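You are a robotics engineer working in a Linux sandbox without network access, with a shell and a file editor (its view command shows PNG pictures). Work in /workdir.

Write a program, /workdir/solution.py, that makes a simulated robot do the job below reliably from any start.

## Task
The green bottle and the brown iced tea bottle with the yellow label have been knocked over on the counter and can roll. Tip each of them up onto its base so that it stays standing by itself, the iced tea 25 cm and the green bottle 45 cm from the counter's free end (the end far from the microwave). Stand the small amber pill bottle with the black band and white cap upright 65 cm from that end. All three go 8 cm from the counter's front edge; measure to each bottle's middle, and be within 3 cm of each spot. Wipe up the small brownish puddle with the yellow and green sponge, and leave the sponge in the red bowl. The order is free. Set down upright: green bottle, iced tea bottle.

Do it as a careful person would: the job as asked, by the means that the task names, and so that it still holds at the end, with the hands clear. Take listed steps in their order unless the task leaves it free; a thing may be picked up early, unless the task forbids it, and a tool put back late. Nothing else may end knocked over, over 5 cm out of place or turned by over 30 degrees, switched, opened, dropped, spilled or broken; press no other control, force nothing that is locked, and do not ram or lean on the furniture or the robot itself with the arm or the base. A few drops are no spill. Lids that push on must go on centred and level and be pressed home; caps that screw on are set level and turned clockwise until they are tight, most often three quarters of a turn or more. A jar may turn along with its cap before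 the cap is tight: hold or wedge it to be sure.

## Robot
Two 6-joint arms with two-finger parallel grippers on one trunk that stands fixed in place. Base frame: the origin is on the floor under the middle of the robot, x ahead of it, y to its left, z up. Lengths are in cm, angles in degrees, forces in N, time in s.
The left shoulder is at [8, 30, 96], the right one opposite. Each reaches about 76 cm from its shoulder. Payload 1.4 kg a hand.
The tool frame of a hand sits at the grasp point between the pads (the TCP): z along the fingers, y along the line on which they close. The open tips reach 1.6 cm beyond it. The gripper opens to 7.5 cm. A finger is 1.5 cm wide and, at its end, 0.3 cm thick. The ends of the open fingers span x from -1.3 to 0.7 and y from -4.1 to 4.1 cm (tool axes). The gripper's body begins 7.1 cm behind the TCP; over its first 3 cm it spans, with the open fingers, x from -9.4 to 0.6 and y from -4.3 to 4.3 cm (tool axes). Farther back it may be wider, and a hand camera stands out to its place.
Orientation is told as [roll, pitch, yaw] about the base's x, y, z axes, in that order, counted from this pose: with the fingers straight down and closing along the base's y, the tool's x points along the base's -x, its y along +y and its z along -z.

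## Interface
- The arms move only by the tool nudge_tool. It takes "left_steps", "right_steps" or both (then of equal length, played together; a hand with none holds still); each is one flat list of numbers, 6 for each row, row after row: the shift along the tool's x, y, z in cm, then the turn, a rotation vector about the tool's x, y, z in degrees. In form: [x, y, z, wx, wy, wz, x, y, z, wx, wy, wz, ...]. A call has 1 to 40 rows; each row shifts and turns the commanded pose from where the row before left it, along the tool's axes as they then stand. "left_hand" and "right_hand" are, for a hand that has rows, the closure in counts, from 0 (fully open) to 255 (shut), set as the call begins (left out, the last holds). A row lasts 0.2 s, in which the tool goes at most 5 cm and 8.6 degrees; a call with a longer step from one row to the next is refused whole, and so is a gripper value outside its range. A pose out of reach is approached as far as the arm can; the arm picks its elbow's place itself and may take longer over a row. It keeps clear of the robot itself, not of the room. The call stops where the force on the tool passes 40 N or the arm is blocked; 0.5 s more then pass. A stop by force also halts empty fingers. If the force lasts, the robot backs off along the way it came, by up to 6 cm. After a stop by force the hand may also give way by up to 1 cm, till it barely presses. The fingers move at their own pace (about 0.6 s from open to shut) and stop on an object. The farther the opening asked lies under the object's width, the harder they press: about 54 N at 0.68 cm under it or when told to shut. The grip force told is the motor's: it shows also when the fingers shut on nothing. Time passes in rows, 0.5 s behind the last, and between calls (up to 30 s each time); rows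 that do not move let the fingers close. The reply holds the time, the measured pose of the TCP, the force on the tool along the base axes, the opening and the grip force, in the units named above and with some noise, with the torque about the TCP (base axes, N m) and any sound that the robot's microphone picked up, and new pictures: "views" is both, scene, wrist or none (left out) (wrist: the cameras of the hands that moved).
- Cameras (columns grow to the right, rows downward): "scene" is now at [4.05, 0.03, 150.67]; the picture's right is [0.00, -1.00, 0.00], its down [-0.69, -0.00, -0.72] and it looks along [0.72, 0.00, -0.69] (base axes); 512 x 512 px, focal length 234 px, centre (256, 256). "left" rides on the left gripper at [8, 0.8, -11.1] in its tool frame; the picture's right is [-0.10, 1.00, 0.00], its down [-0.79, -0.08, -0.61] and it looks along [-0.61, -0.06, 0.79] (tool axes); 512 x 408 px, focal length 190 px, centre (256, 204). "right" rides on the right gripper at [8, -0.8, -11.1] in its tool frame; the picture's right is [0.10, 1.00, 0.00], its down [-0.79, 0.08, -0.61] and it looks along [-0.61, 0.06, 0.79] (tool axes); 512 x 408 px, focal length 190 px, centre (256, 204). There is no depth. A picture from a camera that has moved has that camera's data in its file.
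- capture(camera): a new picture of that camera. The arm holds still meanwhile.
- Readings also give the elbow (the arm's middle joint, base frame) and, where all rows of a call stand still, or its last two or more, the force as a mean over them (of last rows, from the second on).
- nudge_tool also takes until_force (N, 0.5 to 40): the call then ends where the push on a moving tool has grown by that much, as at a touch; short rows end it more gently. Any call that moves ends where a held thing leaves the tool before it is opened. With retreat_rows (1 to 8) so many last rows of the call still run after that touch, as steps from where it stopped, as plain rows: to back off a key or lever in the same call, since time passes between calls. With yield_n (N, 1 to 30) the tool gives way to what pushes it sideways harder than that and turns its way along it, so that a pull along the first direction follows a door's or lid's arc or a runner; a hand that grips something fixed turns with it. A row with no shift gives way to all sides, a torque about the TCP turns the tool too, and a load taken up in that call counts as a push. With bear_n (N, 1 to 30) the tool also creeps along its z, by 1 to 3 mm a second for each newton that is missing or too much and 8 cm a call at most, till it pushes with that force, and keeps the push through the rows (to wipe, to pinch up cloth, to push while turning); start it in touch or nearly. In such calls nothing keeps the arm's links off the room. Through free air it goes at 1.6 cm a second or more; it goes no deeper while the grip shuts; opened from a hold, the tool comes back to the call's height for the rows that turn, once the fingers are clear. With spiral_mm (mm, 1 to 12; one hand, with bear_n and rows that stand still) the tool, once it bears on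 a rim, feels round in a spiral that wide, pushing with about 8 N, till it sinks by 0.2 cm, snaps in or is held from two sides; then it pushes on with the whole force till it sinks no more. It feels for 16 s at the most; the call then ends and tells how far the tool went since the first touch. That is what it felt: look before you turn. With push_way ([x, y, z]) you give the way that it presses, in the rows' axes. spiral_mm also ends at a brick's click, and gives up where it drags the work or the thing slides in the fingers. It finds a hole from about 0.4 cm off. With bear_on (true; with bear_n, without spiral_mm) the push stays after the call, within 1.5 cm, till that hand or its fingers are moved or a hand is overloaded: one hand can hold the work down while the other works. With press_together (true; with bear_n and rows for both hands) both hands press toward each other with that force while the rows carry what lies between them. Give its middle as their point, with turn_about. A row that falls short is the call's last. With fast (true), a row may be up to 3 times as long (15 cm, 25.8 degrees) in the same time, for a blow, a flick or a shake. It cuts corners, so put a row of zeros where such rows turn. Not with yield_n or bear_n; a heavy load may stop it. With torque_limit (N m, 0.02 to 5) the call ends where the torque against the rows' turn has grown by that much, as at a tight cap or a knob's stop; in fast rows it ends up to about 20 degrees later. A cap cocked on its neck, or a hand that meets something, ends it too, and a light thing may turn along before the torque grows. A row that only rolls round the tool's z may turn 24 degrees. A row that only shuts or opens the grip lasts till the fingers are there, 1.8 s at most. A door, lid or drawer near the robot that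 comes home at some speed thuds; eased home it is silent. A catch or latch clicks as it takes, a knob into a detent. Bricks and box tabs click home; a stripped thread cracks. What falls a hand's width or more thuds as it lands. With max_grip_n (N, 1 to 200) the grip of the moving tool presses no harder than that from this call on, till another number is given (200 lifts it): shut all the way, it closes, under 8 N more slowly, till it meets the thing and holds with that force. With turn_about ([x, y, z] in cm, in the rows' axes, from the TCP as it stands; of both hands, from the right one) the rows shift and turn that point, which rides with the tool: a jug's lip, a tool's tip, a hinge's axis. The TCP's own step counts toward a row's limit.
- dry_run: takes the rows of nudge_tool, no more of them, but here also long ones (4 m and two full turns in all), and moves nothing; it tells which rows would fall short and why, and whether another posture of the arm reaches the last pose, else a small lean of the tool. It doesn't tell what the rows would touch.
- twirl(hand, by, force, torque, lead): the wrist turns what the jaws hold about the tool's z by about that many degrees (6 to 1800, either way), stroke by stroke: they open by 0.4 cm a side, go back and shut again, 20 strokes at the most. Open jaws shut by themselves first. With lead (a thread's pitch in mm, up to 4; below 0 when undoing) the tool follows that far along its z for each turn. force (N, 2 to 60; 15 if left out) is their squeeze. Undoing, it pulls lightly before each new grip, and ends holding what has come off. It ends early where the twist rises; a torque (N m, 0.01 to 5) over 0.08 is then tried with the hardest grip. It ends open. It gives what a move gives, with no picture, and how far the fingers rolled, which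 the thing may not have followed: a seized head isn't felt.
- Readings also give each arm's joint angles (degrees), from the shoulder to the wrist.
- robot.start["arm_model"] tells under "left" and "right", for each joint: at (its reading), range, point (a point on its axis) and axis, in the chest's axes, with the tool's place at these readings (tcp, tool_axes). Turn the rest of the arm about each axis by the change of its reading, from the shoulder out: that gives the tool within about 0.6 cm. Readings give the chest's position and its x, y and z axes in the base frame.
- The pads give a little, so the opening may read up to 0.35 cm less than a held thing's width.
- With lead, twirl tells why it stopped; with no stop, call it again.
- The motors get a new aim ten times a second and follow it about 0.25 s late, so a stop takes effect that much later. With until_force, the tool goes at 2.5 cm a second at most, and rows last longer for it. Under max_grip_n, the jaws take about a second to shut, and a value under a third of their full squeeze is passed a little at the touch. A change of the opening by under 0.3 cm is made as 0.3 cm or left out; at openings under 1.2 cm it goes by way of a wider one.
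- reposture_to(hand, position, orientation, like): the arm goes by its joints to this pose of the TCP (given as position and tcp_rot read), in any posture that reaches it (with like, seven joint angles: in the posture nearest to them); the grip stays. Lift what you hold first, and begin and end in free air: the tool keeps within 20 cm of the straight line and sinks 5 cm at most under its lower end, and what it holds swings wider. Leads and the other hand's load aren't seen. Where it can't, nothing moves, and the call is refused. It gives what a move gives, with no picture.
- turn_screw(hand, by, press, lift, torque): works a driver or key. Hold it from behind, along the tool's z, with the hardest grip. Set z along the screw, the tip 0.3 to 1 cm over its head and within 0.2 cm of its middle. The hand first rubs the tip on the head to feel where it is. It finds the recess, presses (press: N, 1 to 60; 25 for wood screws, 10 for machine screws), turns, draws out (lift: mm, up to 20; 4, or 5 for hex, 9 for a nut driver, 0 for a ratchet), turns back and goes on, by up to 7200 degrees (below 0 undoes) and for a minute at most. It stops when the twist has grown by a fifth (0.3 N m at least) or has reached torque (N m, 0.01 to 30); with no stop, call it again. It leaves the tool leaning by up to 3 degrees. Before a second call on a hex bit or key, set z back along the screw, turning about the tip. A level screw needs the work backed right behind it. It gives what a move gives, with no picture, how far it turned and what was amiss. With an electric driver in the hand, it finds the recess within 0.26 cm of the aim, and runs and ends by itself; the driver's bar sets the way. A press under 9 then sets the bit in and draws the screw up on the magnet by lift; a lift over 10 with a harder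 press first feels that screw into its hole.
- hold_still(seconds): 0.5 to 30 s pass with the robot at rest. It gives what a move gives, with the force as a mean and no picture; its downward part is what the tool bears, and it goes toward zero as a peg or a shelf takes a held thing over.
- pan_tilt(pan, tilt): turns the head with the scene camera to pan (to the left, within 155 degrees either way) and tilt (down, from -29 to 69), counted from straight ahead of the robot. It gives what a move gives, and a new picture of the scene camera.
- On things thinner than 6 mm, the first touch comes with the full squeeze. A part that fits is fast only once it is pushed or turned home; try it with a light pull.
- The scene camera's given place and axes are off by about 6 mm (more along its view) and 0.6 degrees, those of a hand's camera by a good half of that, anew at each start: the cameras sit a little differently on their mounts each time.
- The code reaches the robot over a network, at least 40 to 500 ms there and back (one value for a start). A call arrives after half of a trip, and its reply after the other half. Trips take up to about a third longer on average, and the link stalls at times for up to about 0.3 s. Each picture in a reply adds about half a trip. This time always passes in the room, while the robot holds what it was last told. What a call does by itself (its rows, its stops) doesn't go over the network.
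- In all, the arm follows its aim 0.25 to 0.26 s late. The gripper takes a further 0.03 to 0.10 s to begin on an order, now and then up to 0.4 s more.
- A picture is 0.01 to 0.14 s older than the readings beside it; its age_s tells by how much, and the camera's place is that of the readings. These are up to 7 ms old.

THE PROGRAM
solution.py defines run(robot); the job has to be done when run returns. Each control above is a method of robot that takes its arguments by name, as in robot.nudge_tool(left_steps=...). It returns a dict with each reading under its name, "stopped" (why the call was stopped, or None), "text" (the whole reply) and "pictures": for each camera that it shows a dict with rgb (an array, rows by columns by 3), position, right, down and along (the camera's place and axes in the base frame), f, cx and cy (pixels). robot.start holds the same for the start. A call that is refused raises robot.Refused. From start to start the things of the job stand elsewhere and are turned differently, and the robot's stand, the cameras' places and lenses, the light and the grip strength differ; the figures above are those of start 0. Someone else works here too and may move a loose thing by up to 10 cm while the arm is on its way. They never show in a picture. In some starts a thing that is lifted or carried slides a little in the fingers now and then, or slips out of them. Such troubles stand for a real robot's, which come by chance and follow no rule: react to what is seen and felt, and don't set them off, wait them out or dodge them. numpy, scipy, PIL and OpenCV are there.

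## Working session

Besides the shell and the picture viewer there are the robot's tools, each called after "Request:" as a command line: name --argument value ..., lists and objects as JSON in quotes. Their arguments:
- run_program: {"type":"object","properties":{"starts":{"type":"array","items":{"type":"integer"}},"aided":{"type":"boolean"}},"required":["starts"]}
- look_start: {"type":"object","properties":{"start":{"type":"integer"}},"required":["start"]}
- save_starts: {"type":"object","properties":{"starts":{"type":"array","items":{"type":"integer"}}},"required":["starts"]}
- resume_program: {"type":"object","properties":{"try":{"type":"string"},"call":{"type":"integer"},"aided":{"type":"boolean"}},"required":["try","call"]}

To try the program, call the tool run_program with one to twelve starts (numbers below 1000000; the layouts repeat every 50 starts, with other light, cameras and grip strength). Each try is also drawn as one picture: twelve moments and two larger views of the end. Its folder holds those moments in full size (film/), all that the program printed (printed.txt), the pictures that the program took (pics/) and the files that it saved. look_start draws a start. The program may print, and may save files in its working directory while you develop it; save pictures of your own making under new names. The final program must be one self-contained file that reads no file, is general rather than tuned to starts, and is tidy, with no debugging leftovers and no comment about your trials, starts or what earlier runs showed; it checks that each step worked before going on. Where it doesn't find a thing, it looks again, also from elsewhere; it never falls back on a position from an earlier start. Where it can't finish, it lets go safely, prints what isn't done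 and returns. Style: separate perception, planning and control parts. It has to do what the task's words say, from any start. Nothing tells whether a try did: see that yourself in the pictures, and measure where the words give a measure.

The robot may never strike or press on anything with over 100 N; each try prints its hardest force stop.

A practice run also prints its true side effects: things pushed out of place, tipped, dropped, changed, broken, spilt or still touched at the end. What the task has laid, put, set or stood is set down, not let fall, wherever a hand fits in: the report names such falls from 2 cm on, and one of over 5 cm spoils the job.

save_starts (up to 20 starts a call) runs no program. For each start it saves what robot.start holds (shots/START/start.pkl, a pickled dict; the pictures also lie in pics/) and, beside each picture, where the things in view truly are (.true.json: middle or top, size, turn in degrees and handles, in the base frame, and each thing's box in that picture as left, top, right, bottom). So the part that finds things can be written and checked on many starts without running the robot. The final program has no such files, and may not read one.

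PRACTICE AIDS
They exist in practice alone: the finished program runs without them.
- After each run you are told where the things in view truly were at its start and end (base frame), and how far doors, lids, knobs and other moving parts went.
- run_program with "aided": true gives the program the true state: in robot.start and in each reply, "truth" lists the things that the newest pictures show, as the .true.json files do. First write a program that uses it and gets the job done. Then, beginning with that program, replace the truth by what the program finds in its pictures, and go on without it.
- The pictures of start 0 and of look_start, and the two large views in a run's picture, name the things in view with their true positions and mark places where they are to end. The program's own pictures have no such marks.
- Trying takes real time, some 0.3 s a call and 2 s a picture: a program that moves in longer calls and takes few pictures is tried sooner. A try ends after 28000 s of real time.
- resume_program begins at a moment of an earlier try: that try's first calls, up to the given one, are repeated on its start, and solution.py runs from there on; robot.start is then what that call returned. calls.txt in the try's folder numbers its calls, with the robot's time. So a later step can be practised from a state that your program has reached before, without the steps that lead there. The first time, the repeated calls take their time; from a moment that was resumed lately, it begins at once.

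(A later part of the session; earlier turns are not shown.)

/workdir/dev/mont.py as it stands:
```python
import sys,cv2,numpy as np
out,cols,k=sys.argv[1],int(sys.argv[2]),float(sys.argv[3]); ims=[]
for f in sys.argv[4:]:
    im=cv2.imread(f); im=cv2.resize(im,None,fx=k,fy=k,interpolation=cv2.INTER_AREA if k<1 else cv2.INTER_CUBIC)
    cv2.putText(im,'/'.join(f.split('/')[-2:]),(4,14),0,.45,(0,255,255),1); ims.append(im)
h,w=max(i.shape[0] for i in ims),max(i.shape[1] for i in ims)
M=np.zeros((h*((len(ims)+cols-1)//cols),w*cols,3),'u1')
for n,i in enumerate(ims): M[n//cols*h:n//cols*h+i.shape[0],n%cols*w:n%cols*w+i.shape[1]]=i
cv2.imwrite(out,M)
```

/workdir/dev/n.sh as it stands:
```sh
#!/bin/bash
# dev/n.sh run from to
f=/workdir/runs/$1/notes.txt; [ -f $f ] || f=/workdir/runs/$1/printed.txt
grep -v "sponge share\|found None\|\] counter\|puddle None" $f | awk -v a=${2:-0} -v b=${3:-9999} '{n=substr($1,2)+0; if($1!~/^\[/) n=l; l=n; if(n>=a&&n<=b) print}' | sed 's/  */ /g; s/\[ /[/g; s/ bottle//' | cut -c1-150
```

View /workdir/runs/015_start165/film.png

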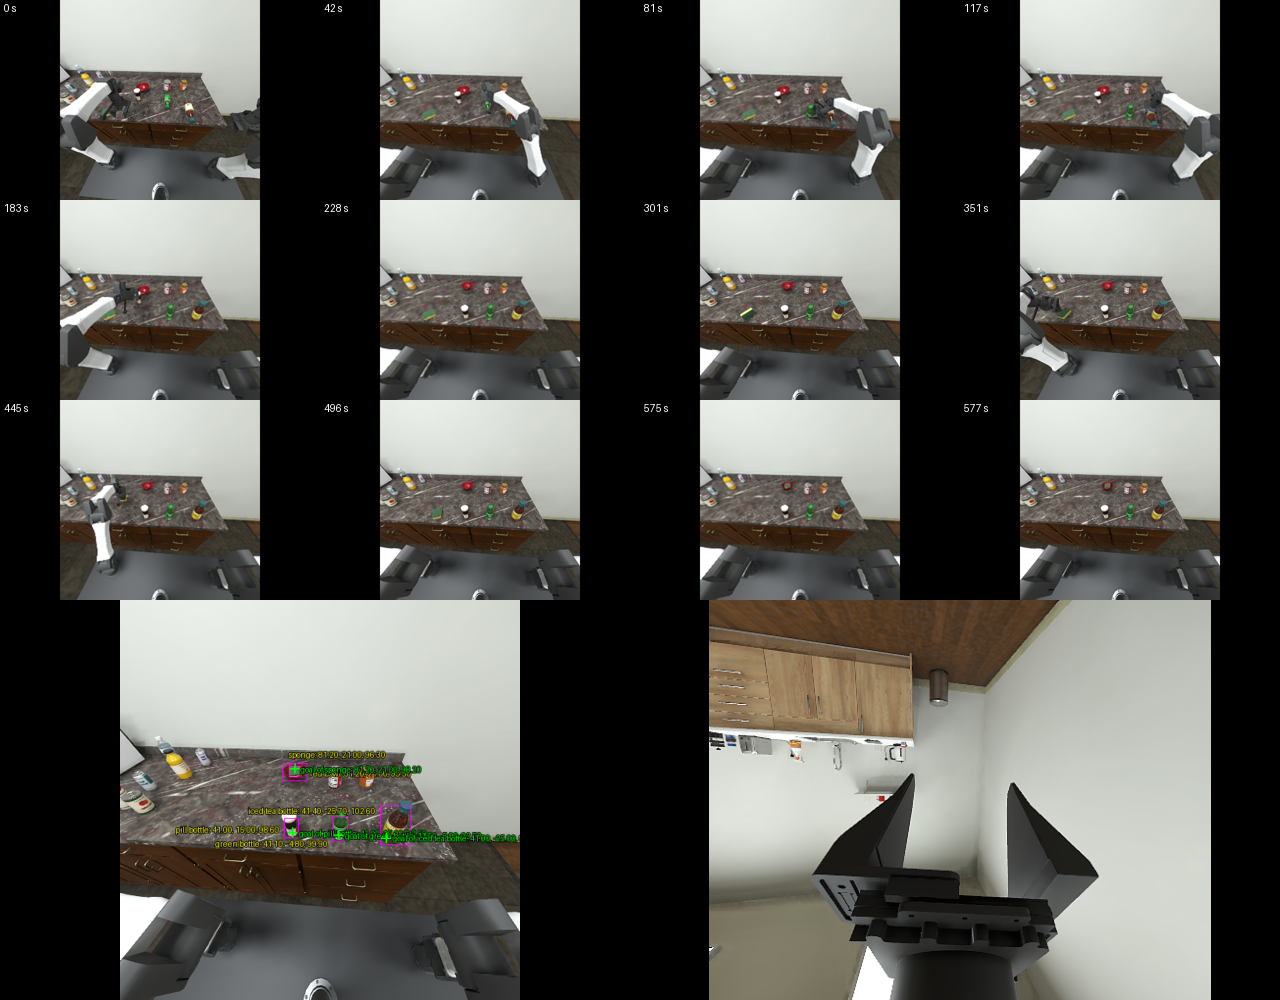

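Request:
run_program --starts '[223,224,225,226,227,228,229,230,231,233,235,236]' --aided true

```text
start 223: the program ran to its end; ended at 457 s after 175 calls; force stops 0; side effects: none; picture: runs/016_start223/film.png
truly, at the start (base frame, cm): pill bottle middle [52.5, 20.0, 98.6], turned 0.0 degrees; counter top top [63.5, 12.0, 92.5], turned 0.0 degrees; green bottle middle [49.7, -8.4, 95.2], turned -88.0 degrees; iced tea bottle middle [39.2, -27.1, 95.8], turned -87.0 degrees; sponge middle [39.1, 23.5, 94.1]; red bowl middle [69.0, 20.9, 95.5], turned 31.0 degrees; lid middle [29.5, -27.6, 95.8], turned -87.0 degrees; pill bottle cap middle [52.5, 20.0, 104.4], turned 0.0 degrees; second counter drawer middle [50.3, 38.0, 77.3], slid to 0.0 (shut 0.0, open 40.0); green bottle cap middle [42.6, -8.4, 95.2], turned -88.0 degrees; top counter drawer middle [50.3, -22.0, 77.3], slid to 0.0 (shut 0.0, open 40.0)
truly, at the end (base frame, cm): pill bottle middle [36.1, 10.4, 98.6], turned -45.0 degrees; counter top top [63.5, 12.0, 92.5], turned 0.0 degrees; green bottle middle [36.2, -8.8, 99.9], turned -97.0 degrees; iced tea bottle middle [36.1, -30.0, 102.6], turned -165.0 degrees; sponge middle [68.9, 20.9, 96.4]; red bowl middle [68.9, 20.9, 95.5], turned 31.0 degrees; lid middle [36.1, -30.0, 112.4], turned -165.0 degrees
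truly, parts that move: second counter drawer slides from 0 (shut) to 400 (open) mm: 0 at the start, 0 to 0 on the way, 0 at the end; top counter drawer slides from 0 (shut) to 400 (open) mm: 0 at the start, 0 to 0 on the way, 0 at the end
The job is done.

start 224: the program ran to its end; ended at 503 s after 168 calls; force stops 0; side effects: none; picture: runs/016_start224/film.png
truly, at the start (base frame, cm): pill bottle middle [57.5, 15.0, 98.6], turned 0.0 degrees; counter top top [68.5, 7.0, 92.5], turned 0.0 degrees; green bottle middle [54.7, -13.4, 95.2], turned -88.0 degrees; iced tea bottle middle [44.2, -32.1, 95.8], turned -87.0 degrees; sponge middle [42.5, 28.7, 94.1]; red bowl middle [74.6, 18.6, 95.5], turned -74.0 degrees; lid middle [34.5, -32.6, 95.8], turned -87.0 degrees; pill bottle cap middle [57.5, 15.0, 104.4], turned 0.0 degrees; second counter drawer middle [55.3, 33.0, 77.3], slid to 0.0 (shut 0.0, open 40.0); green bottle cap middle [47.6, -13.4, 95.2], turned -88.0 degrees
truly, at the end (base frame, cm): pill bottle middle [41.1, 4.5, 98.6], turned 13.0 degrees; counter top top [68.5, 7.0, 92.5], turned 0.0 degrees; green bottle middle [41.7, -15.2, 99.9], turned 139.0 degrees; iced tea bottle middle [41.5, -35.5, 102.6], turned -161.0 degrees; sponge middle [74.8, 18.5, 96.5]; red bowl middle [74.6, 18.6, 95.5], turned -74.0 degrees; lid middle [41.5, -35.5, 112.4], turned -161.0 degrees
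truly, parts that move: second counter drawer slides from 0 (shut) to 400 (open) mm: 0 at the start, 0 to 0 on the way, 0 at the end; top counter drawer slides from 0 (shut) to 400 (open) mm: 0 at the start, 0 to 0 on the way, 0 at the end
The job is done.

start 225: the program ran to its end; ended at 528 s after 192 calls; force stops 0; side effects: none; picture: runs/016_start225/film.png
truly, at the start (base frame, cm): pill bottle middle [57.5, 25.0, 98.6], turned 0.0 degrees; counter top top [68.5, 17.0, 92.5], turned 0.0 degrees; green bottle middle [54.7, -3.4, 95.2], turned -88.0 degrees; iced tea bottle middle [44.2, -22.1, 95.8], turned -87.0 degrees; sponge middle [45.8, 45.8, 94.1]; red bowl middle [76.3, 24.2, 95.5], turned 108.0 degrees; lid middle [34.5, -22.6, 95.8], turned -87.0 degrees; pill bottle cap middle [57.5, 25.0, 104.4], turned 0.0 degrees; green bottle cap middle [47.6, -3.4, 95.2], turned -88.0 degrees; second counter drawer middle [55.3, 43.0, 77.3], slid to 0.0 (shut 0.0, open 40.0)
truly, at the end (base frame, cm): pill bottle middle [41.0, 13.2, 98.6], turned 6.0 degrees; counter top top [68.5, 17.0, 92.5], turned 0.0 degrees; green bottle middle [42.2, -6.7, 99.9], turned 80.0 degrees; iced tea bottle middle [40.7, -25.4, 102.6], turned 140.0 degrees; sponge middle [76.4, 24.0, 96.4]; red bowl middle [76.3, 24.2, 95.5], turned 108.0 degrees; lid middle [40.7, -25.4, 112.4], turned 140.0 degrees
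truly, parts that move: second counter drawer slides from 0 (shut) to 400 (open) mm: 0 at the start, 0 to 0 on the way, 0 at the end; top counter drawer slides from 0 (shut) to 400 (open) mm: 0 at the start, 0 to 0 on the way, 0 at the end; middle counter drawer slides from 0 (shut) to 400 (open) mm: 0 at the start, 0 to 0 on the way, 0 at the end
Starting over with the green bottle: the green bottle has slipped from the fingers
The job is done.

start 226: the program ran to its end; ended at 418 s after 162 calls; force stops 0; side effects: none; picture: runs/016_start226/film.png
truly, at the start (base frame, cm): pill bottle middle [57.5, 25.0, 98.6], turned 0.0 degrees; counter top top [68.5, 17.0, 92.5], turned 0.0 degrees; green bottle middle [54.7, -3.4, 95.2], turned -88.0 degrees; iced tea bottle middle [44.2, -22.1, 95.8], turned -87.0 degrees; sponge middle [37.4, 37.2, 94.1]; red bowl middle [73.3, 25.6, 95.5], turned -88.0 degrees; lid middle [34.5, -22.6, 95.8], turned -87.0 degrees; pill bottle cap middle [57.5, 25.0, 104.4], turned 0.0 degrees; second counter drawer middle [55.3, 43.0, 77.3], slid to 0.0 (shut 0.0, open 40.0); green bottle cap middle [47.6, -3.4, 95.2], turned -88.0 degrees
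truly, at the end (base frame, cm): pill bottle middle [41.3, 15.3, 98.6], turned 8.0 degrees; counter top top [68.5, 17.0, 92.5], turned 0.0 degrees; green bottle middle [41.6, -3.7, 99.9], turned 156.0 degrees; iced tea bottle middle [41.8, -24.8, 102.6], turned -139.0 degrees; sponge middle [73.4, 25.5, 96.4]; red bowl middle [73.3, 25.6, 95.5], turned -88.0 degrees; lid middle [41.8, -24.8, 112.4], turned -139.0 degrees
truly, parts that move: second counter drawer slides from 0 (shut) to 400 (open) mm: 0 at the start, 0 to 0 on the way, 0 at the end; top counter drawer slides from 0 (shut) to 400 (open) mm: 0 at the start, 0 to 0 on the way, 0 at the end; middle counter drawer slides from 0 (shut) to 400 (open) mm: 0 at the start, 0 to 0 on the way, 0 at the end
The job is done.

start 227: the program ran to its end; ended at 490 s after 169 calls; force stops 0; side effects: none; picture: runs/016_start227/film.png
truly, at the start (base frame, cm): pill bottle middle [52.5, 30.0, 98.6], turned 0.0 degrees; counter top top [63.5, 22.0, 92.5], turned 0.0 degrees; green bottle middle [49.7, 1.6, 95.2], turned -88.0 degrees; iced tea bottle middle [39.2, -17.1, 95.8], turned -87.0 degrees; sponge middle [36.0, 54.2, 94.1]; red bowl middle [68.6, 20.0, 95.5], turned -153.0 degrees; pill bottle cap middle [52.5, 30.0, 104.4], turned 0.0 degrees; lid middle [29.5, -17.6, 95.8], turned -87.0 degrees; green bottle cap middle [42.6, 1.6, 95.2], turned -88.0 degrees; second counter drawer middle [50.3, 48.0, 77.3], slid to 0.0 (shut 0.0, open 40.0)
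truly, at the end (base frame, cm): pill bottle middle [35.9, 18.9, 98.6], turned -136.0 degrees; counter top top [63.5, 22.0, 92.5], turned 0.0 degrees; green bottle middle [36.2, -0.9, 99.9], turned 65.0 degrees; iced tea bottle middle [35.8, -20.1, 102.6], turned 146.0 degrees; sponge middle [68.7, 20.0, 96.4]; red bowl middle [68.6, 20.0, 95.5], turned -153.0 degrees
truly, parts that move: second counter drawer slides from 0 (shut) to 400 (open) mm: 0 at the start, 0 to 0 on the way, 0 at the end; top counter drawer slides from 0 (shut) to 400 (open) mm: 0 at the start, 0 to 0 on the way, 0 at the end; middle counter drawer slides from 0 (shut) to 400 (open) mm: 0 at the start, 0 to 0 on the way, 0 at the end
The job is done.

start 228: the program ran to its end; ended at 113 s after 33 calls; force stops 0; side effects: sponge was laid on the spill, not wiped over it; picture: runs/016_start228/film.png
truly, at the start (base frame, cm): pill bottle middle [52.5, 30.0, 98.6], turned 0.0 degrees; counter top top [63.5, 22.0, 92.5], turned 0.0 degrees; green bottle middle [49.7, 1.6, 95.2], turned -88.0 degrees; iced tea bottle middle [39.2, -17.1, 95.8], turned -87.0 degrees; sponge middle [34.2, 35.3, 94.1]; red bowl middle [71.6, 31.5, 95.5], turned 69.0 degrees; pill bottle cap middle [52.5, 30.0, 104.4], turned 0.0 degrees; lid middle [29.5, -17.6, 95.8], turned -87.0 degrees; green bottle cap middle [42.6, 1.6, 95.2], turned -88.0 degrees; second counter drawer middle [50.3, 48.0, 77.3], slid to 0.0 (shut 0.0, open 40.0)
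truly, at the end (base frame, cm): pill bottle middle [52.5, 30.0, 98.6], turned 0.0 degrees; counter top top [63.5, 22.0, 92.5], turned 0.0 degrees; green bottle middle [36.4, -0.1, 99.9], turned 66.0 degrees; iced tea bottle middle [39.2, -17.1, 95.8], turned -87.0 degrees; sponge middle [34.2, 35.3, 94.1]; red bowl middle [71.6, 31.5, 95.5], turned 69.0 degrees; lid middle [29.5, -17.6, 95.8], turned -87.0 degrees; green bottle cap middle [36.4, -0.1, 107.0], turned 66.0 degrees; top counter drawer middle [50.3, -12.0, 77.3], slid to 0.0 (shut 0.0, open 40.0); lid middle [72.0, -16.0, 102.4], turned 0.0 degrees; orange marmalade jar middle [72.0, -16.0, 97.6], turned 0.0 degrees; can of kidney beans middle [70.0, 2.0, 98.0], turned 0.0 degrees
truly, parts that move: second counter drawer slides from 0 (shut) to 400 (open) mm: 0 at the start, 0 to 0 on the way, 0 at the end; top counter drawer slides from 0 (shut) to 400 (open) mm: 0 at the start, 0 to 0 on the way, 0 at the end
Traceback (most recent call last):
  File "solution.py", line 1834, in run
    _run(_Spy(robot))
    ~~~~^^^^^^^^^^^^^
  File "solution.py", line 1790, in run
    job.work()
    ~~~~~~~~^^
  File "solution.py", line 1772, in work
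    self.handle(hand, kind, grasp, detour)
    ~~~~~~~~~~~^^^^^^^^^^^^^^^^^^^^^^^^^^^
  File "solution.py", line 1716, in handle
    self.take(hand, kind, grasp, target)
    ~~~~~~~~~^^^^^^^^^^^^^^^^^^^^^^^^^^^
  File "solution.py", line 1635, in take
    grasp = self.reach(hand, kind, grasp, target)
  File "solution.py", line 1616, in reach
    grasp = self.aim(hand, kind, grasp, target)
  File "solution.py", line 1604, in aim
    self.update(hand, kind)
    ~~~~~~~~~~~^^^^^^^^^^^^
  File "solution.py", line 1580, in update
    wrist, scene = self.look(hand)
                   ~~~~~~~~~^^^^^^
  File "solution.py", line 1571, in look
    tool = locate_hand(wrist, hand.pose, world.view, world.counter, world.others() + hand.held)
  File "solution.py", line 946, in locate_hand
    pixels, places = pattern_matches(wrist, scene, counter, things, search)
                     ~~~~~~~~~~~~~~~^^^^^^^^^^^^^^^^^^^^^^^^^^^^^^^^^^^^^^^
  File "solution.py", line 928, in pattern_matches
    peak = [(s[0] - s[2]) / (2 * (s[0] - 2 * s[1] + s[2]) - 1e-9)
                    ~^^^
IndexError: index 2 is out of bounds for axis 0 with size 2

start 229: the program ran to its end; ended at 420 s after 167 calls; force stops 0; side effects: none; picture: runs/016_start229/film.png
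truly, at the start (base frame, cm): pill bottle middle [57.5, 35.0, 98.6], turned 0.0 degrees; counter top top [68.5, 27.0, 92.5], turned 0.0 degrees; green bottle middle [54.7, 6.6, 95.2], turned -88.0 degrees; iced tea bottle middle [44.2, -12.1, 95.8], turned -87.0 degrees; sponge middle [37.2, 48.8, 94.1]; red bowl middle [71.9, 28.4, 95.5], turned 64.0 degrees; pill bottle cap middle [57.5, 35.0, 104.4], turned 0.0 degrees; green bottle cap middle [47.6, 6.6, 95.2], turned -88.0 degrees; lid middle [34.5, -12.6, 95.8], turned -87.0 degrees; second counter drawer middle [55.3, 53.0, 77.3], slid to 0.0 (shut 0.0, open 40.0)
truly, at the end (base frame, cm): pill bottle middle [41.2, 24.6, 98.6], turned 16.0 degrees; counter top top [68.5, 27.0, 92.5], turned 0.0 degrees; green bottle middle [41.0, 4.6, 99.9], turned 76.0 degrees; iced tea bottle middle [41.5, -15.8, 102.6], turned -135.0 degrees; sponge middle [72.0, 28.4, 96.3]; red bowl middle [71.9, 28.4, 95.5], turned 65.0 degrees
truly, parts that move: second counter drawer slides from 0 (shut) to 400 (open) mm: 0 at the start, 0 to 0 on the way, 0 at the end; top counter drawer slides from 0 (shut) to 400 (open) mm: 0 at the start, 0 to 0 on the way, 0 at the end; middle counter drawer slides from 0 (shut) to 400 (open) mm: 0 at the start, 0 to 0 on the way, 0 at the end
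The job is done.

start 230: the program ran to its end; ended at 569 s after 171 calls; force stops 0; side effects: none; picture: runs/016_start230/film.png
truly, at the start (base frame, cm): pill bottle middle [52.5, 30.0, 98.6], turned 0.0 degrees; counter top top [63.5, 22.0, 92.5], turned 0.0 degrees; green bottle middle [49.7, 1.6, 95.2], turned -88.0 degrees; iced tea bottle middle [39.2, -17.1, 95.8], turned -87.0 degrees; sponge middle [41.6, 29.1, 94.1]; red bowl middle [76.7, 28.4, 95.5], turned -153.0 degrees; pill bottle cap middle [52.5, 30.0, 104.4], turned 0.0 degrees; lid middle [29.5, -17.6, 95.8], turned -87.0 degrees; green bottle cap middle [42.6, 1.6, 95.2], turned -88.0 degrees; second counter drawer middle [50.3, 48.0, 77.3], slid to 0.0 (shut 0.0, open 40.0)
truly, at the end (base frame, cm): pill bottle middle [36.2, 18.2, 98.6], turned 49.0 degrees; counter top top [63.5, 22.0, 92.5], turned 0.0 degrees; green bottle middle [35.9, -1.3, 99.9], turned 66.0 degrees; iced tea bottle middle [35.7, -20.5, 102.6], turned 142.0 degrees; sponge middle [76.5, 28.3, 96.3]; red bowl middle [76.6, 28.3, 95.5], turned -150.0 degrees
truly, parts that move: second counter drawer slides from 0 (shut) to 400 (open) mm: 0 at the start, 0 to 0 on the way, 0 at the end; top counter drawer slides from 0 (shut) to 400 (open) mm: 0 at the start, 0 to 0 on the way, 0 at the end; middle counter drawer slides from 0 (shut) to 400 (open) mm: 0 at the start, 0 to 0 on the way, 0 at the end
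Starting over with the sponge: the sponge is no longer where it was
Starting over with the sponge: the sponge is no longer where it was
The job is done.

start 231: the program ran to its end; ended at 440 s after 172 calls; force stops 0; side effects: none; picture: runs/016_start231/film.png
truly, at the start (base frame, cm): pill bottle middle [57.5, 20.0, 98.6], turned 0.0 degrees; counter top top [68.5, 12.0, 92.5], turned 0.0 degrees; green bottle middle [54.7, -8.4, 95.2], turned -88.0 degrees; iced tea bottle middle [44.2, -27.1, 95.8], turned -87.0 degrees; sponge middle [38.4, 23.9, 94.1]; red bowl middle [77.2, 28.0, 95.5], turned -142.0 degrees; lid middle [34.5, -27.6, 95.8], turned -87.0 degrees; pill bottle cap middle [57.5, 20.0, 104.4], turned 0.0 degrees; second counter drawer middle [55.3, 38.0, 77.3], slid to 0.0 (shut 0.0, open 40.0); green bottle cap middle [47.6, -8.4, 95.2], turned -88.0 degrees
truly, at the end (base frame, cm): pill bottle middle [41.1, 10.5, 98.6], turned -23.0 degrees; counter top top [68.5, 12.0, 92.5], turned 0.0 degrees; green bottle middle [41.2, -9.7, 99.9], turned 139.0 degrees; iced tea bottle middle [41.6, -30.3, 102.6], turned -155.0 degrees; sponge middle [77.3, 27.9, 96.3]; red bowl middle [77.2, 28.0, 95.5], turned -143.0 degrees; lid middle [41.6, -30.3, 112.4], turned -155.0 degrees
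truly, parts that move: second counter drawer slides from 0 (shut) to 400 (open) mm: 0 at the start, 0 to 0 on the way, 0 at the end; top counter drawer slides from 0 (shut) to 400 (open) mm: 0 at the start, 0 to 0 on the way, 0 at the end; middle counter drawer slides from 0 (shut) to 400 (open) mm: 0 at the start, 0 to 0 on the way, 0 at the end
The job is done.

start 233: the program ran to its end; ended at 1277 s after 461 calls; force stops 0; side effects: none; picture: runs/016_start233/film.png
truly, at the start (base frame, cm): pill bottle middle [57.5, 25.0, 98.6], turned 0.0 degrees; counter top top [68.5, 17.0, 92.5], turned 0.0 degrees; green bottle middle [54.7, -3.4, 95.2], turned -88.0 degrees; iced tea bottle middle [44.2, -22.1, 95.8], turned -87.0 degrees; sponge middle [41.4, 35.7, 94.1]; red bowl middle [77.1, 19.1, 95.5], turned -155.0 degrees; lid middle [34.5, -22.6, 95.8], turned -87.0 degrees; pill bottle cap middle [57.5, 25.0, 104.4], turned 0.0 degrees; green bottle cap middle [47.6, -3.4, 95.2], turned -88.0 degrees; second counter drawer middle [55.3, 43.0, 77.3], slid to 0.0 (shut 0.0, open 40.0)
truly, at the end (base frame, cm): pill bottle middle [41.2, 15.6, 98.6], turned 6.0 degrees; counter top top [68.5, 17.0, 92.5], turned 0.0 degrees; green bottle middle [41.7, -4.5, 99.9], turned 149.0 degrees; iced tea bottle middle [40.2, -25.3, 102.6], turned -141.0 degrees; sponge middle [76.8, 19.1, 96.3]; red bowl middle [76.9, 19.1, 95.5], turned -155.0 degrees; lid middle [40.2, -25.3, 112.4], turned -141.0 degrees
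truly, parts that move: second counter drawer slides from 0 (shut) to 400 (open) mm: 0 at the start, 0 to 0 on the way, 0 at the end; top counter drawer slides from 0 (shut) to 400 (open) mm: 0 at the start, 0 to 0 on the way, 0 at the end; middle counter drawer slides from 0 (shut) to 400 (open) mm: 0 at the start, 0 to 0 on the way, 0 at the end
Starting over with the iced tea bottle: the right hand did not arrive
Starting over with the sponge: the sponge cannot get to its place in this grip
Starting over with the sponge: the left hand does not come to rest over the sponge
Starting over with the sponge: the sponge cannot get to its place in this grip
Starting over with the sponge: the left hand does not come to rest over the sponge
Starting over with the sponge: the sponge cannot get to its place in this grip
Starting over with the sponge: the sponge cannot get to its place in this grip
Starting over with the sponge: the sponge cannot get to its place in this grip
Starting over with the sponge: the sponge cannot get to its place in this grip
Starting over with the sponge: the sponge cannot get to its place in this grip
Starting over with the sponge: the sponge cannot get to its place in this grip
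The job is done.

start 235: the program ran to its end; ended at 460 s after 173 calls; force stops 0; side effects: none; picture: runs/016_start235/film.png
truly, at the start (base frame, cm): pill bottle middle [57.5, 20.0, 98.6], turned 0.0 degrees; counter top top [68.5, 12.0, 92.5], turned 0.0 degrees; green bottle middle [54.7, -8.4, 95.2], turned -88.0 degrees; iced tea bottle middle [44.2, -27.1, 95.8], turned -87.0 degrees; sponge middle [43.8, 36.3, 94.1]; red bowl middle [79.6, 23.9, 95.5], turned 147.0 degrees; lid middle [34.5, -27.6, 95.8], turned -87.0 degrees; pill bottle cap middle [57.5, 20.0, 104.4], turned 0.0 degrees; second counter drawer middle [55.3, 38.0, 77.3], slid to 0.0 (shut 0.0, open 40.0); green bottle cap middle [47.6, -8.4, 95.2], turned -88.0 degrees
truly, at the end (base frame, cm): pill bottle middle [41.1, 9.2, 98.6], turned 4.0 degrees; counter top top [68.5, 12.0, 92.5], turned 0.0 degrees; green bottle middle [41.2, -10.5, 99.9], turned 139.0 degrees; iced tea bottle middle [41.1, -31.1, 102.6], turned -161.0 degrees; sponge middle [79.1, 24.0, 96.6]; red bowl middle [79.5, 23.8, 95.5], turned 146.0 degrees; lid middle [41.1, -31.1, 112.4], turned -161.0 degrees
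truly, parts that move: second counter drawer slides from 0 (shut) to 400 (open) mm: 0 at the start, 0 to 0 on the way, 0 at the end; top counter drawer slides from 0 (shut) to 400 (open) mm: 0 at the start, 0 to 0 on the way, 0 at the end; middle counter drawer slides from 0 (shut) to 400 (open) mm: 0 at the start, 0 to 0 on the way, 0 at the end
The job is done.

start 236: the program ran to its end; ended at 415 s after 161 calls; force stops 0; side effects: none; picture: runs/016_start236/film.png
truly, at the start (base frame, cm): pill bottle middle [57.5, 35.0, 98.6], turned 0.0 degrees; counter top top [68.5, 27.0, 92.5], turned 0.0 degrees; green bottle middle [54.7, 6.6, 95.2], turned -88.0 degrees; iced tea bottle middle [44.2, -12.1, 95.8], turned -87.0 degrees; sponge middle [45.6, 56.7, 94.1]; red bowl middle [76.8, 25.8, 95.5], turned 66.0 degrees; pill bottle cap middle [57.5, 35.0, 104.4], turned 0.0 degrees; green bottle cap middle [47.6, 6.6, 95.2], turned -88.0 degrees; lid middle [34.5, -12.6, 95.8], turned -87.0 degrees; second counter drawer middle [55.3, 53.0, 77.3], slid to 0.0 (shut 0.0, open 40.0)
truly, at the end (base frame, cm): pill bottle middle [41.5, 25.2, 98.6], turned -4.0 degrees; counter top top [68.5, 27.0, 92.5], turned 0.0 degrees; green bottle middle [41.5, 4.6, 99.9], turned 74.0 degrees; iced tea bottle middle [41.4, -14.2, 102.6], turned 151.0 degrees; sponge middle [75.0, 26.2, 96.7]; red bowl middle [75.4, 25.6, 95.5], turned 64.0 degrees
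truly, parts that move: second counter drawer slides from 0 (shut) to 400 (open) mm: 0 at the start, 0 to 0 on the way, 0 at the end; top counter drawer slides from 0 (shut) to 400 (open) mm: 0 at the start, 0 to 0 on the way, 0 at the end; middle counter drawer slides from 0 (shut) to 400 (open) mm: 0 at the start, 0 to 0 on the way, 0 at the end
The job is done.
```

```bash
cd /workdir; dev/n.sh 016_start233 | grep -v "found\|mount" | head -150
```

```text
[8] puddle [53.22 24.34 88.6 0. ]
[8] grasp green right 1.96 [55.11 -2.93 94.89] [0.64 0.02 -0.77]
[10] look right [33.4 44.4 36.7 62.7 109.4 25.8] [2.04 4.96]
[10] again green [0.92 0.86]
[10] moved green [0.33 -0.02 -0.1 ] 0.22
[10] aim 1.96 [55.44 -2.96 94.8 ] [0.64 0.02 -0.77]
[19] gripped 5.31 [-0.06 -0.19 0.09]
[21] look right [34.4 39.5 55.8 45.8 112.3 25.3] [0.21 0.76]
[21] in hand 1199 [0. 0. 0. 0. 0.] 0.76 0.76
[21] carry 1.00 [41.24 -4.55 99.11] [0.7 -0.31 -0.64]
[24] look right [57.8 21. 90.6 57.2 136.1 -101. ] [1.51 4.33]
[24] in hand 1199 [0. 0. 0. 0. 0.] 0.55 0.55
[24] carry 0.73 [41.24 -4.55 99.11] [0.7 -0.31 -0.64]
[29] down [0.21 -0.03 -0.22] 5.28
[30] look right [59.6 21.7 97. 46.9 143.2 -101.5] [0.17 0.7 ]
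[30] in hand 1199 [0. 0. 0. 0. 0.] 0.54 0.54
[35] puddle [53.22 24.3 88.62 0. ]
[35] grasp iced tea right 1.84 [46.79 -21.54 95.44] [0.42 0.02 -0.91]
[37] look right [15.1 15. 72.6 63.8 97.9 11. ] [1.38 0.68]
[37] again iced tea [0.85 0.78]
[37] moved iced tea [0.13 -0.02 -0.14] 0.46
[37] aim 1.87 [46.92 -21.53 95.3 ] [0.42 0.02 -0.91]
[43] gripped 6.34 [-0.08 -0.13 0.15]
[46] look right [13.6 15.1 84.2 55.3 96.7 8.7] [0.33 0.2 ]
[46] in hand 1195 [0. 0. 0. 0. 0.] 0.70 0.70
[46] carry 1.00 [41.41 -24.27 99.92] [0.37 0.83 -0.42]
[48] look right [-18.4 3.2 116.8 39.5 28.2 103.4] [1.03 0.95]
[48] in hand 1195 [-1.08 0.3 -3. 7.35 0.3 ] -0.04 0.04
[48] carry 0.75 [41.6 -24. 100.99] [0.38 0.76 -0.53]
[53] ### Starting over with the iced tea: the right hand did not arrive
[58] puddle [54.11 24.33 88.63 0. ]
[58] grasp pill left 1.90 [57.13 24.8 101.3 ] [0.87 -0. -0.5 ]
[60] look left [8.6 -3. 108.8 13.9 96.9 4.4] [0.84 3.48]
[60] again pill [0.67 0.52]
[60] moved pill [0.56 -0.17 -0.22] 0.00
[60] aim 1.88 [57.69 24.61 101.08] [0.86 -0.07 -0.5 ]
[64] gripped 5.08 [-0.02 0.07 0.13]
[67] look left [6.2 14.2 91.7 14. 91.1 -2.9] [0.23 0.37]
[67] in hand 1199 [0. 0. 0. 0. 0.] 0.84 0.84
[67] carry 1.00 [41.08 15.53 101.43] [0.87 0. -0.5 ]
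[69] look left [31.9 -13.6 118.4 16.9 117.7 12.7] [0.54 1. ]
[69] in hand 1199 [0. 0. 0. 0. 0.] 0.83 0.83
[69] carry 1.00 [41.08 15.53 101.43] [0.87 0. -0.5 ]
[73] down [0.23 0.03 -0.21] 5.08
[74] look left [32.7 -14.4 127.8 7.8 118.7 14.9] [0.15 0.51]
[74] in hand 1199 [0. 0. 0. 0. 0.] 0.84 0.84
[79] puddle [53.44 24.3 88.63 0. ]
[79] grasp sponge left 1.98 [40.91 34.96 94.7 ] [0.5 0.41 -0.77]
[81] look left [2.1 -7.1 104.1 50.2 115.7 31.6] [0.59 1.06]
[81] again sponge [0.95 0.82]
[81] moved sponge [-0.18 -0.07 0. ] 0.00
[81] aim 1.98 [40.73 34.88 94.7 ] [0.5 0.41 -0.77]
[84] look left [-0.4 -4.3 112.5 37.3 115.2 27.7] [0.26 0.09]
[84] again sponge [0.9 0.82]
[84] moved sponge [-0.03 0. 0. ] 0.00
[84] aim 1.98 [40.71 34.88 94.7 ] [0.5 0.41 -0.77]
[87] gripped 3.80 [0.17 -0.05 0.05]
[90] look left [-0.4 -3.8 112.8 38.1 115.1 28.1] [0.03 0.23]
[90] in hand 1195 [0.24 0.36 -0.3 -1.05 -0.3 ] 0.10 0.61
[90] carry 1.00 [53.3 34.34 95.18] [0.51 0.37 -0.78]
[92] look left [-0.7 22.2 79.9 42.5 112.5 25. ] [0.32 0.25]
[92] in hand 1195 [0. 0. 0. 0. 0.] 0.64 0.64
[92] carry 0.99 [53.3 34.34 95.18] [0.51 0.37 -0.78]
[99] down [0.44 0.28 -0.24] 3.23
[100] wiped [0.36 0.08 -0.4 ] 3.23 11.92 [6.0, 0.7, 3.3]
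[106] down [0.31 0.01 -0.21] 3.23
[107] wiped [0.32 -0.01 -0.42] 3.23 12.16 [5.8, 1.3, 4.7]
[114] down [0.25 0.07 -0.31] 3.23
[115] wiped [0.13 -0.28 -0.36] 3.23 12.08 [6.5, 1.9, 3.1]
[121] down [0.37 0.24 -0.25] 3.23
[122] wiped [0.36 0. -0.4 ] 3.23 11.57 [5.7, 2.1, 4.0]
[124] carry 0.95 [43.6 30.54 95.18] [0.59 -0.22 -0.78]
[126] look left [-5.1 0.2 107.6 33.7 75. -23.6] [0.8 1.06]
[126] in hand 1195 [-0.06 0.24 0. 1.05 0. ] 0.61 0.63
[126] carry 0.95 [43.6 30.54 95.18] [0.59 -0.22 -0.78]
[132] down [0.65 0.16 -0.56] 3.23
[137] grasp sponge left 0.84 [45.49 30.28 94.7 ] [0.6 -0.22 -0.77]
[139] look left [-6.7 -0.7 99.3 43. 74.9 -24.3] [0.24 0.48]
[139] again sponge [0.93 0.86]
[139] moved sponge [-0.17 -0.11 0. ] 0.00
[139] aim 0.84 [45.32 30.17 94.7 ] [0.6 -0.22 -0.77]
[142] look left [-5.4 2.5 105.9 34.3 73.7 -25.2] [0.19 0.13]
[142] again sponge [0.88 0.84]
[142] moved sponge [-0.01 0.02 0. ] 0.00
[142] aim 0.84 [45.31 30.18 94.7 ] [0.6 -0.23 -0.77]
[149] gripped 3.76 [0.19 -0.01 0.07]
[152] look left [-5.5 3.4 106.3 34.2 73.7 -24.6] [0.08 0.28]
[152] in hand 1196 [0.18 0.3 0.3 -1.57 0.3 ] -0.05 0.76
[152] carry -0.15 [73.88 19.28 97.63] [0.88 -0.13 -0.46]
[154] look left [8.5 52.6 31.4 31.5 90. -4.3] [0.92 0.79]
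[154] in hand 1196 [-0.12 -0.12 -0.3 -1.05 0. ] 0.58 0.66
[154] again red bowl [0.9 0.8]
[154] moved red bowl [0.63 -0.12 0. ] 0.00
[154] ### Starting over with the sponge: the sponge cannot get to its place in this grip
[154] carry 0.93 [55.23 19.76 94.94] [0.3 -0.53 -0.79]
[156] look left [5.8 39.2 55.6 60.8 61.2 -50.3] [0.34 0.47]
[156] in hand 1196 [0.06 0.06 0. 0. 0.3 ] 0.66 0.76
[156] carry 0.93 [55.23 19.75 95.03] [0.3 -0.53 -0.79]
[161] down [0.31 -0.09 -0.35] 3.37
[165] grasp sponge left 0.84 [55.78 19.85 94.7 ] [0.3 -0.57 -0.77]
[167] look left [1.8 41.1 40. 74.3 57.1 -55.9] [0.26 0.82]
[167] again sponge [0.92 0.8 ]
[167] moved sponge [-0.46 -0.21 0. ] 0.00
[167] aim 0.79 [54.34 21.38 94.7 ] [0.33 -0.55 -0.77]
[172] look left [2.5 34.4 62.4 58. 57.4 -53.7] [0.26 0.74]
[172] again sponge [0.76 0.69]
[172] moved sponge [0.06 -0.04 0. ] 0.00
[172] aim 0.84 [55.42 19.63 94.7 ] [0.33 -0.55 -0.77]
[174] look left [3.1 36.4 49.4 67.6 57.8 -52. ] [0.16 0.92]
[174] again sponge [0.93 0.78]
[174] moved sponge [-0.1 -0.01 0. ] 0.00
[174] aim 0.79 [54.3 21.33 94.7 ] [0.33 -0.55 -0.77]
[180] look left [2.5 34.1 62.5 58.1 57.3 -53.6] [0.18 0.79]
[180] again sponge [0.78 0.68]
[180] moved sponge [0.19 -0.05 0. ] 0.00
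[180] aim 0.84 [55.52 19.56 94.7 ] [0.33 -0.55 -0.77]
[182] look left [3.2 36.8 48.9 67.8 58. -52.4] [0.27 0.76]
[182] again sponge [0.92 0.79]
[182] moved sponge [-0.18 0.11 0. ] 0.00
[182] aim 0.79 [54.3 21.38 94.7 ] [0.33 -0.55 -0.77]
[187] look left [2.6 34.2 62.5 57.8 57.8 -53.1] [0.21 0.85]
[187] again sponge [0.77 0.66]
[187] moved sponge [0.19 -0.15 0. ] 0.00
[187] aim 0.84 [55.53 19.52 94.7 ] [0.33 -0.55 -0.77]
[189] look left [3.4 36. 49.8 67.1 58.1 -51.9] [0.22 0.82]
[189] again sponge [0.93 0.77]
[189] moved sponge [-0.24 0.08 0. ] 0.00
[189] aim 0.79 [54.26 21.31 94.7 ] [0.33 -0.55 -0.77]
[194] look left [2.7 34.7 62.5 57.9 57.6 -53.7] [0.22 1.1 ]
[194] again sponge [0.76 0.65]
[194] moved sponge [0.19 -0.05 0. ] 0.00
[194] aim 0.84 [55.48 19.54 94.7 ] [0.33 -0.55 -0.77]
[196] look left [3.2 35.2 50.5 66.7 58. -52.1] [0.25 1.05]
[196] again sponge [0.93 0.79]
[196] moved sponge [-0.16 0.07 0. ] 0.00
[196] aim 0.79 [54.29 21.33 94.7 ] [0.33 -0.55 -0.77]
[200] look left [2.5 34.8 62.3 58.1 57.5 -53.6] [0.19 1.06]
[200] again sponge [0.75 0.67]
[200] moved sponge [0.15 -0.06 0. ] 0.00
[200] aim 0.84 [55.47 19.56 94.7 ] [0.34 -0.55 -0.77]
[200] ### Starting over with the sponge: the left hand does not come to rest over the sponge
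[204] grasp sponge left 0.84 [55.78 19.86 94.7 ] [0.3 -0.57 -0.77]
[206] look left [1.6 41.2 40.4 73.7 56.7 -56.4] [0.18 0.9 ]
[206] again sponge [0.92 0.8 ]
[206] moved sponge [-0.44 -0.26 0. ] 0.00
[206] aim 0.79 [54.35 21.34 94.7 ] [0.33 -0.55 -0.77]
[211] look left [2.8 34. 62.6 57.5 58.1 -53. ] [0.22 0.6 ]
[211] again sponge [0.78 0.66]
[211] moved sponge [0.11 -0.06 0. ] 0.00
[211] aim 0.84 [55.49 19.57 94.7 ] [0.33 -0.55 -0.77]
```

```bash
cd /workdir; dev/n.sh 016_start233 237 461 | grep  "grasp\|carry\|bowl\|###\|in hand\|gripped" | head -90; sed -n 47,56p runs/016_start233/calls_full.txt | cut -c1-250
```

```text
[264] ### Starting over with the sponge: the left hand does not come to rest over the sponge
[268] found red bowl 0.80 [42.98 68. 2.95] [0. 0. 1.]
[268] grasp sponge left 0.81 [56.19 20. 94.7 ] [0.3 -0.57 -0.77]
[277] gripped 3.76 [0.24 -0.15 0.22]
[279] in hand 1191 [0.12 0.12 0.6 -1.05 -0.3 ] 0.47 0.75
[279] carry -0.24 [73.82 19.31 98.65] [0.88 -0.13 -0.45]
[281] in hand 1191 [-0.12 0.06 -0.3 -0.52 -0.3 ] 0.65 0.69
[281] again red bowl [0.9 0.86]
[281] moved red bowl [0.54 0.05 0. ] 0.00
[281] ### Starting over with the sponge: the sponge cannot get to its place in this grip
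[281] carry 0.92 [54.32 21.35 95.09] [0.32 -0.54 -0.78]
[283] in hand 1191 [0. 0. 0. 0. 0.] 0.78 0.78
[283] carry 0.92 [54.32 21.35 95.09] [0.32 -0.54 -0.78]
[296] found red bowl 0.80 [42.98 68. 2.95] [0. 0. 1.]
[296] grasp sponge left 0.79 [55.12 21.73 94.7 ] [0.3 -0.57 -0.77]
[305] gripped 3.83 [-0.02 -0.01 0.36]
[307] in hand 1197 [0.18 0.18 0.9 -1.57 -0.3 ] 0.35 0.71
[307] carry -0.55 [73.52 19.35 98.76] [0.88 -0.12 -0.46]
[309] in hand 1197 [-0.06 0. 0. 0. 0. ] 0.67 0.69
[309] again red bowl [0.9 0.87]
[309] moved red bowl [0.39 0.1 0. ] 0.00
[309] ### Starting over with the sponge: the sponge cannot get to its place in this grip
[309] carry 0.91 [54.19 21.55 95.31] [0.32 -0.53 -0.78]
[311] in hand 1197 [0. 0. 0. 0. 0.] 0.72 0.72
[311] carry 0.91 [54.19 21.55 95.31] [0.32 -0.53 -0.78]
[323] found red bowl 0.80 [42.97 67.99 2.95] [0. 0. 1.]
[323] grasp sponge left 0.79 [56.18 23. 94.7 ] [0.49 -0.42 -0.77]
[339] gripped 4.03 [0.09 0.01 -0.1 ]
[341] in hand 1196 [0.18 0.36 -0.9 -2.62 0.9 ] 0.18 0.68
[341] ### Starting over with the sponge: the sponge cannot get to its place in this grip
[341] carry 0.97 [53.9 21.37 95. ] [0.45 -0.4 -0.79]
[343] in hand 1196 [0. 0.06 -0.3 0. 0. ] 0.70 0.70
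[343] carry 0.97 [53.9 21.37 95. ] [0.45 -0.4 -0.79]
[352] found red bowl 0.80 [42.99 68. 2.95] [0. 0. 1.]
[352] grasp sponge left 0.72 [56.29 20. 94.7 ] [0.5 -0.4 -0.77]
[365] gripped 3.73 [0.14 -0.01 0.2 ]
[368] in hand 1194 [0.18 0.42 1.5 -2.1 -0.9 ] 0.16 0.66
[368] ### Starting over with the sponge: the sponge cannot get to its place in this grip
[368] carry 0.97 [54.17 21.58 95.34] [0.33 -0.52 -0.79]
[370] in hand 1194 [0. 0. 0. 0. 0.] 0.68 0.68
[370] carry 0.97 [54.17 21.58 95.34] [0.33 -0.52 -0.79]
[379] found red bowl 0.80 [42.97 68. 2.95] [0. 0. 1.]
[379] grasp sponge left 0.79 [55.14 21.98 94.7 ] [0.3 -0.57 -0.77]
[388] gripped 3.93 [-0.13 -0.07 0.29]
[390] in hand 1192 [0.12 0.3 0.6 -1.57 0. ] 0.32 0.70
[390] carry -0.36 [73.4 19.37 98.7 ] [0.88 -0.13 -0.46]
[392] in hand 1192 [-0.06 0.06 0. 0. -0.3 ] 0.69 0.69
[392] again red bowl [0.9 0.87]
[392] moved red bowl [0.49 0.15 0. ] 0.00
[392] ### Starting over with the sponge: the sponge cannot get to its place in this grip
[392] carry 0.92 [54.13 21.66 95.3 ] [0.32 -0.53 -0.78]
[394] in hand 1192 [0. 0.06 0.3 0. 0. ] 0.69 0.69
[394] carry 0.92 [54.13 21.66 95.3 ] [0.32 -0.53 -0.78]
[406] found red bowl 0.80 [42.98 68. 2.95] [0. 0. 1.]
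[406] grasp sponge left 0.79 [54.59 22. 94.7 ] [0.3 -0.57 -0.77]
[416] gripped 3.43 [0.06 -0.15 0.35]
[418] in hand 1196 [0.12 0.18 0. -0.52 0.3 ] 0.20 0.84
[418] carry 0.00 [73.86 19.3 98.38] [0.88 -0.14 -0.45]
[420] in hand 1196 [-0.12 -0.12 0. -1.05 -0.3 ] 0.63 0.70
[420] again red bowl [0.92 0.84]
[420] moved red bowl [0.35 0.06 0. ] 0.00
[420] ### Starting over with the sponge: the sponge cannot get to its place in this grip
[420] carry 0.93 [55.24 19.75 95.1 ] [0.31 -0.54 -0.78]
[422] in hand 1196 [0.12 0.12 0.3 1.05 0.3 ] 0.67 0.82
[422] carry 0.93 [55.25 19.74 95.27] [0.32 -0.55 -0.77]
[431] found red bowl 0.80 [42.97 68. 2.95] [0. 0. 1.]
[431] grasp sponge left 0.79 [54.87 21.38 94.7 ] [0.3 -0.57 -0.77]
[447] gripped 3.76 [0.03 -0.21 0.36]
[449] in hand 1196 [0.12 0.3 -0.3 -2.1 0. ] 0.31 0.71
[449] carry -0.55 [71.97 19.6 98.24] [0.87 -0.14 -0.47]
[451] in hand 1196 [-0.06 0. 0. 0. 0. ] 0.65 0.68
[451] again red bowl [0.89 0.83]
[451] moved red bowl [0.56 0.06 0. ] 0.00
[451] carry -0.55 [72.52 19.65 98.24] [0.87 -0.14 -0.47]
[461] found red bowl 0.81 [42.71 68. 2.95] [0. 0. 1.]
[461] ### The job is done.
[47] nudge_tool {'right_steps': 40} t=140.1 p=[42.29, -24.56, 104.89] F=[1.4, 0.1, -0.1] w=6.44 g=46.2 stop=None | ''
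[48] nudge_tool {'right_steps': 1, 'views': 'both'} t=140.9 p=[42.28, -24.5, 104.91] F=[3.4, -2.0, 0.9] w=6.4 g=46.0 stop=None | ''
[49] nudge_tool {'right_steps': 6} t=144.5 p=[40.61, -24.35, 105.01] F=[3.3, -2.7, -0.8] w=6.4 g=45.4 stop=None | ''
[50] nudge_tool {'right_steps': 4} t=145.9 p=[40.39, -24.12, 104.86] F=[1.6, -4.0, 4.6] w=6.4 g=44.5 stop=None | ''
[51] nudge_tool {'right_steps': 4} t=147.4 p=[40.49, -23.97, 104.63] F=[-1.9, -1.5, 7.4] w=6.37 g=44.2 stop=None | ''
[52] nudge_tool {'right_steps': 4} t=148.8 p=[40.58, -23.93, 104.47] F=[-2.9, -0.6, 11.7] w=6.37 g=43.4 stop=None | ''
[53] nudge_tool {'right_steps': 4} t=150.2 p=[40.55, -23.94, 104.33] F=[-3.1, -0.1, 17.4] w=6.37 g=43.8 stop=None | ''
[54] nudge_tool {'right_steps': 6, 'bear_n': 4, 'push_way': [-0.8795405393077897, 0.004372695224794562, 0.47580386636789057]} t=152.1 p=[40.66, -23.74, 104.48] F=[-1.2, -0.7, 10.3] w=6.37 g=43.3 stop=None | ''
[55] nudge_tool {'right_steps': 5, 'max_grip_n': 200, 'right_hand': 0} t=153.9 p=[39.96, -24.5, 99.55] F=[2.1, -2.2, 2.1] w=7.46 g=0.2 stop=None | ''
[56] nudge_tool {'right_steps': 12} t=156.9 p=[37.82, -29.07, 108.23] F=[-2.4, 3.2, -2.6] w=7.46 g=0.1 stop=None | ''
```

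```bash
cd /workdir; ls runs/016_start233/fit_04[3-9]* runs/016_start233/fit_05*; python3 dev/mont.py view/m.png 2 1 runs/016_start233/fit_046_* runs/016_start233/fit_048_*
```

```text
runs/016_start233/fit_046_12.png
runs/016_start233/fit_046_13.png
runs/016_start233/fit_048_14.png
runs/016_start233/fit_048_15.png
runs/016_start233/fit_058_16.png
```

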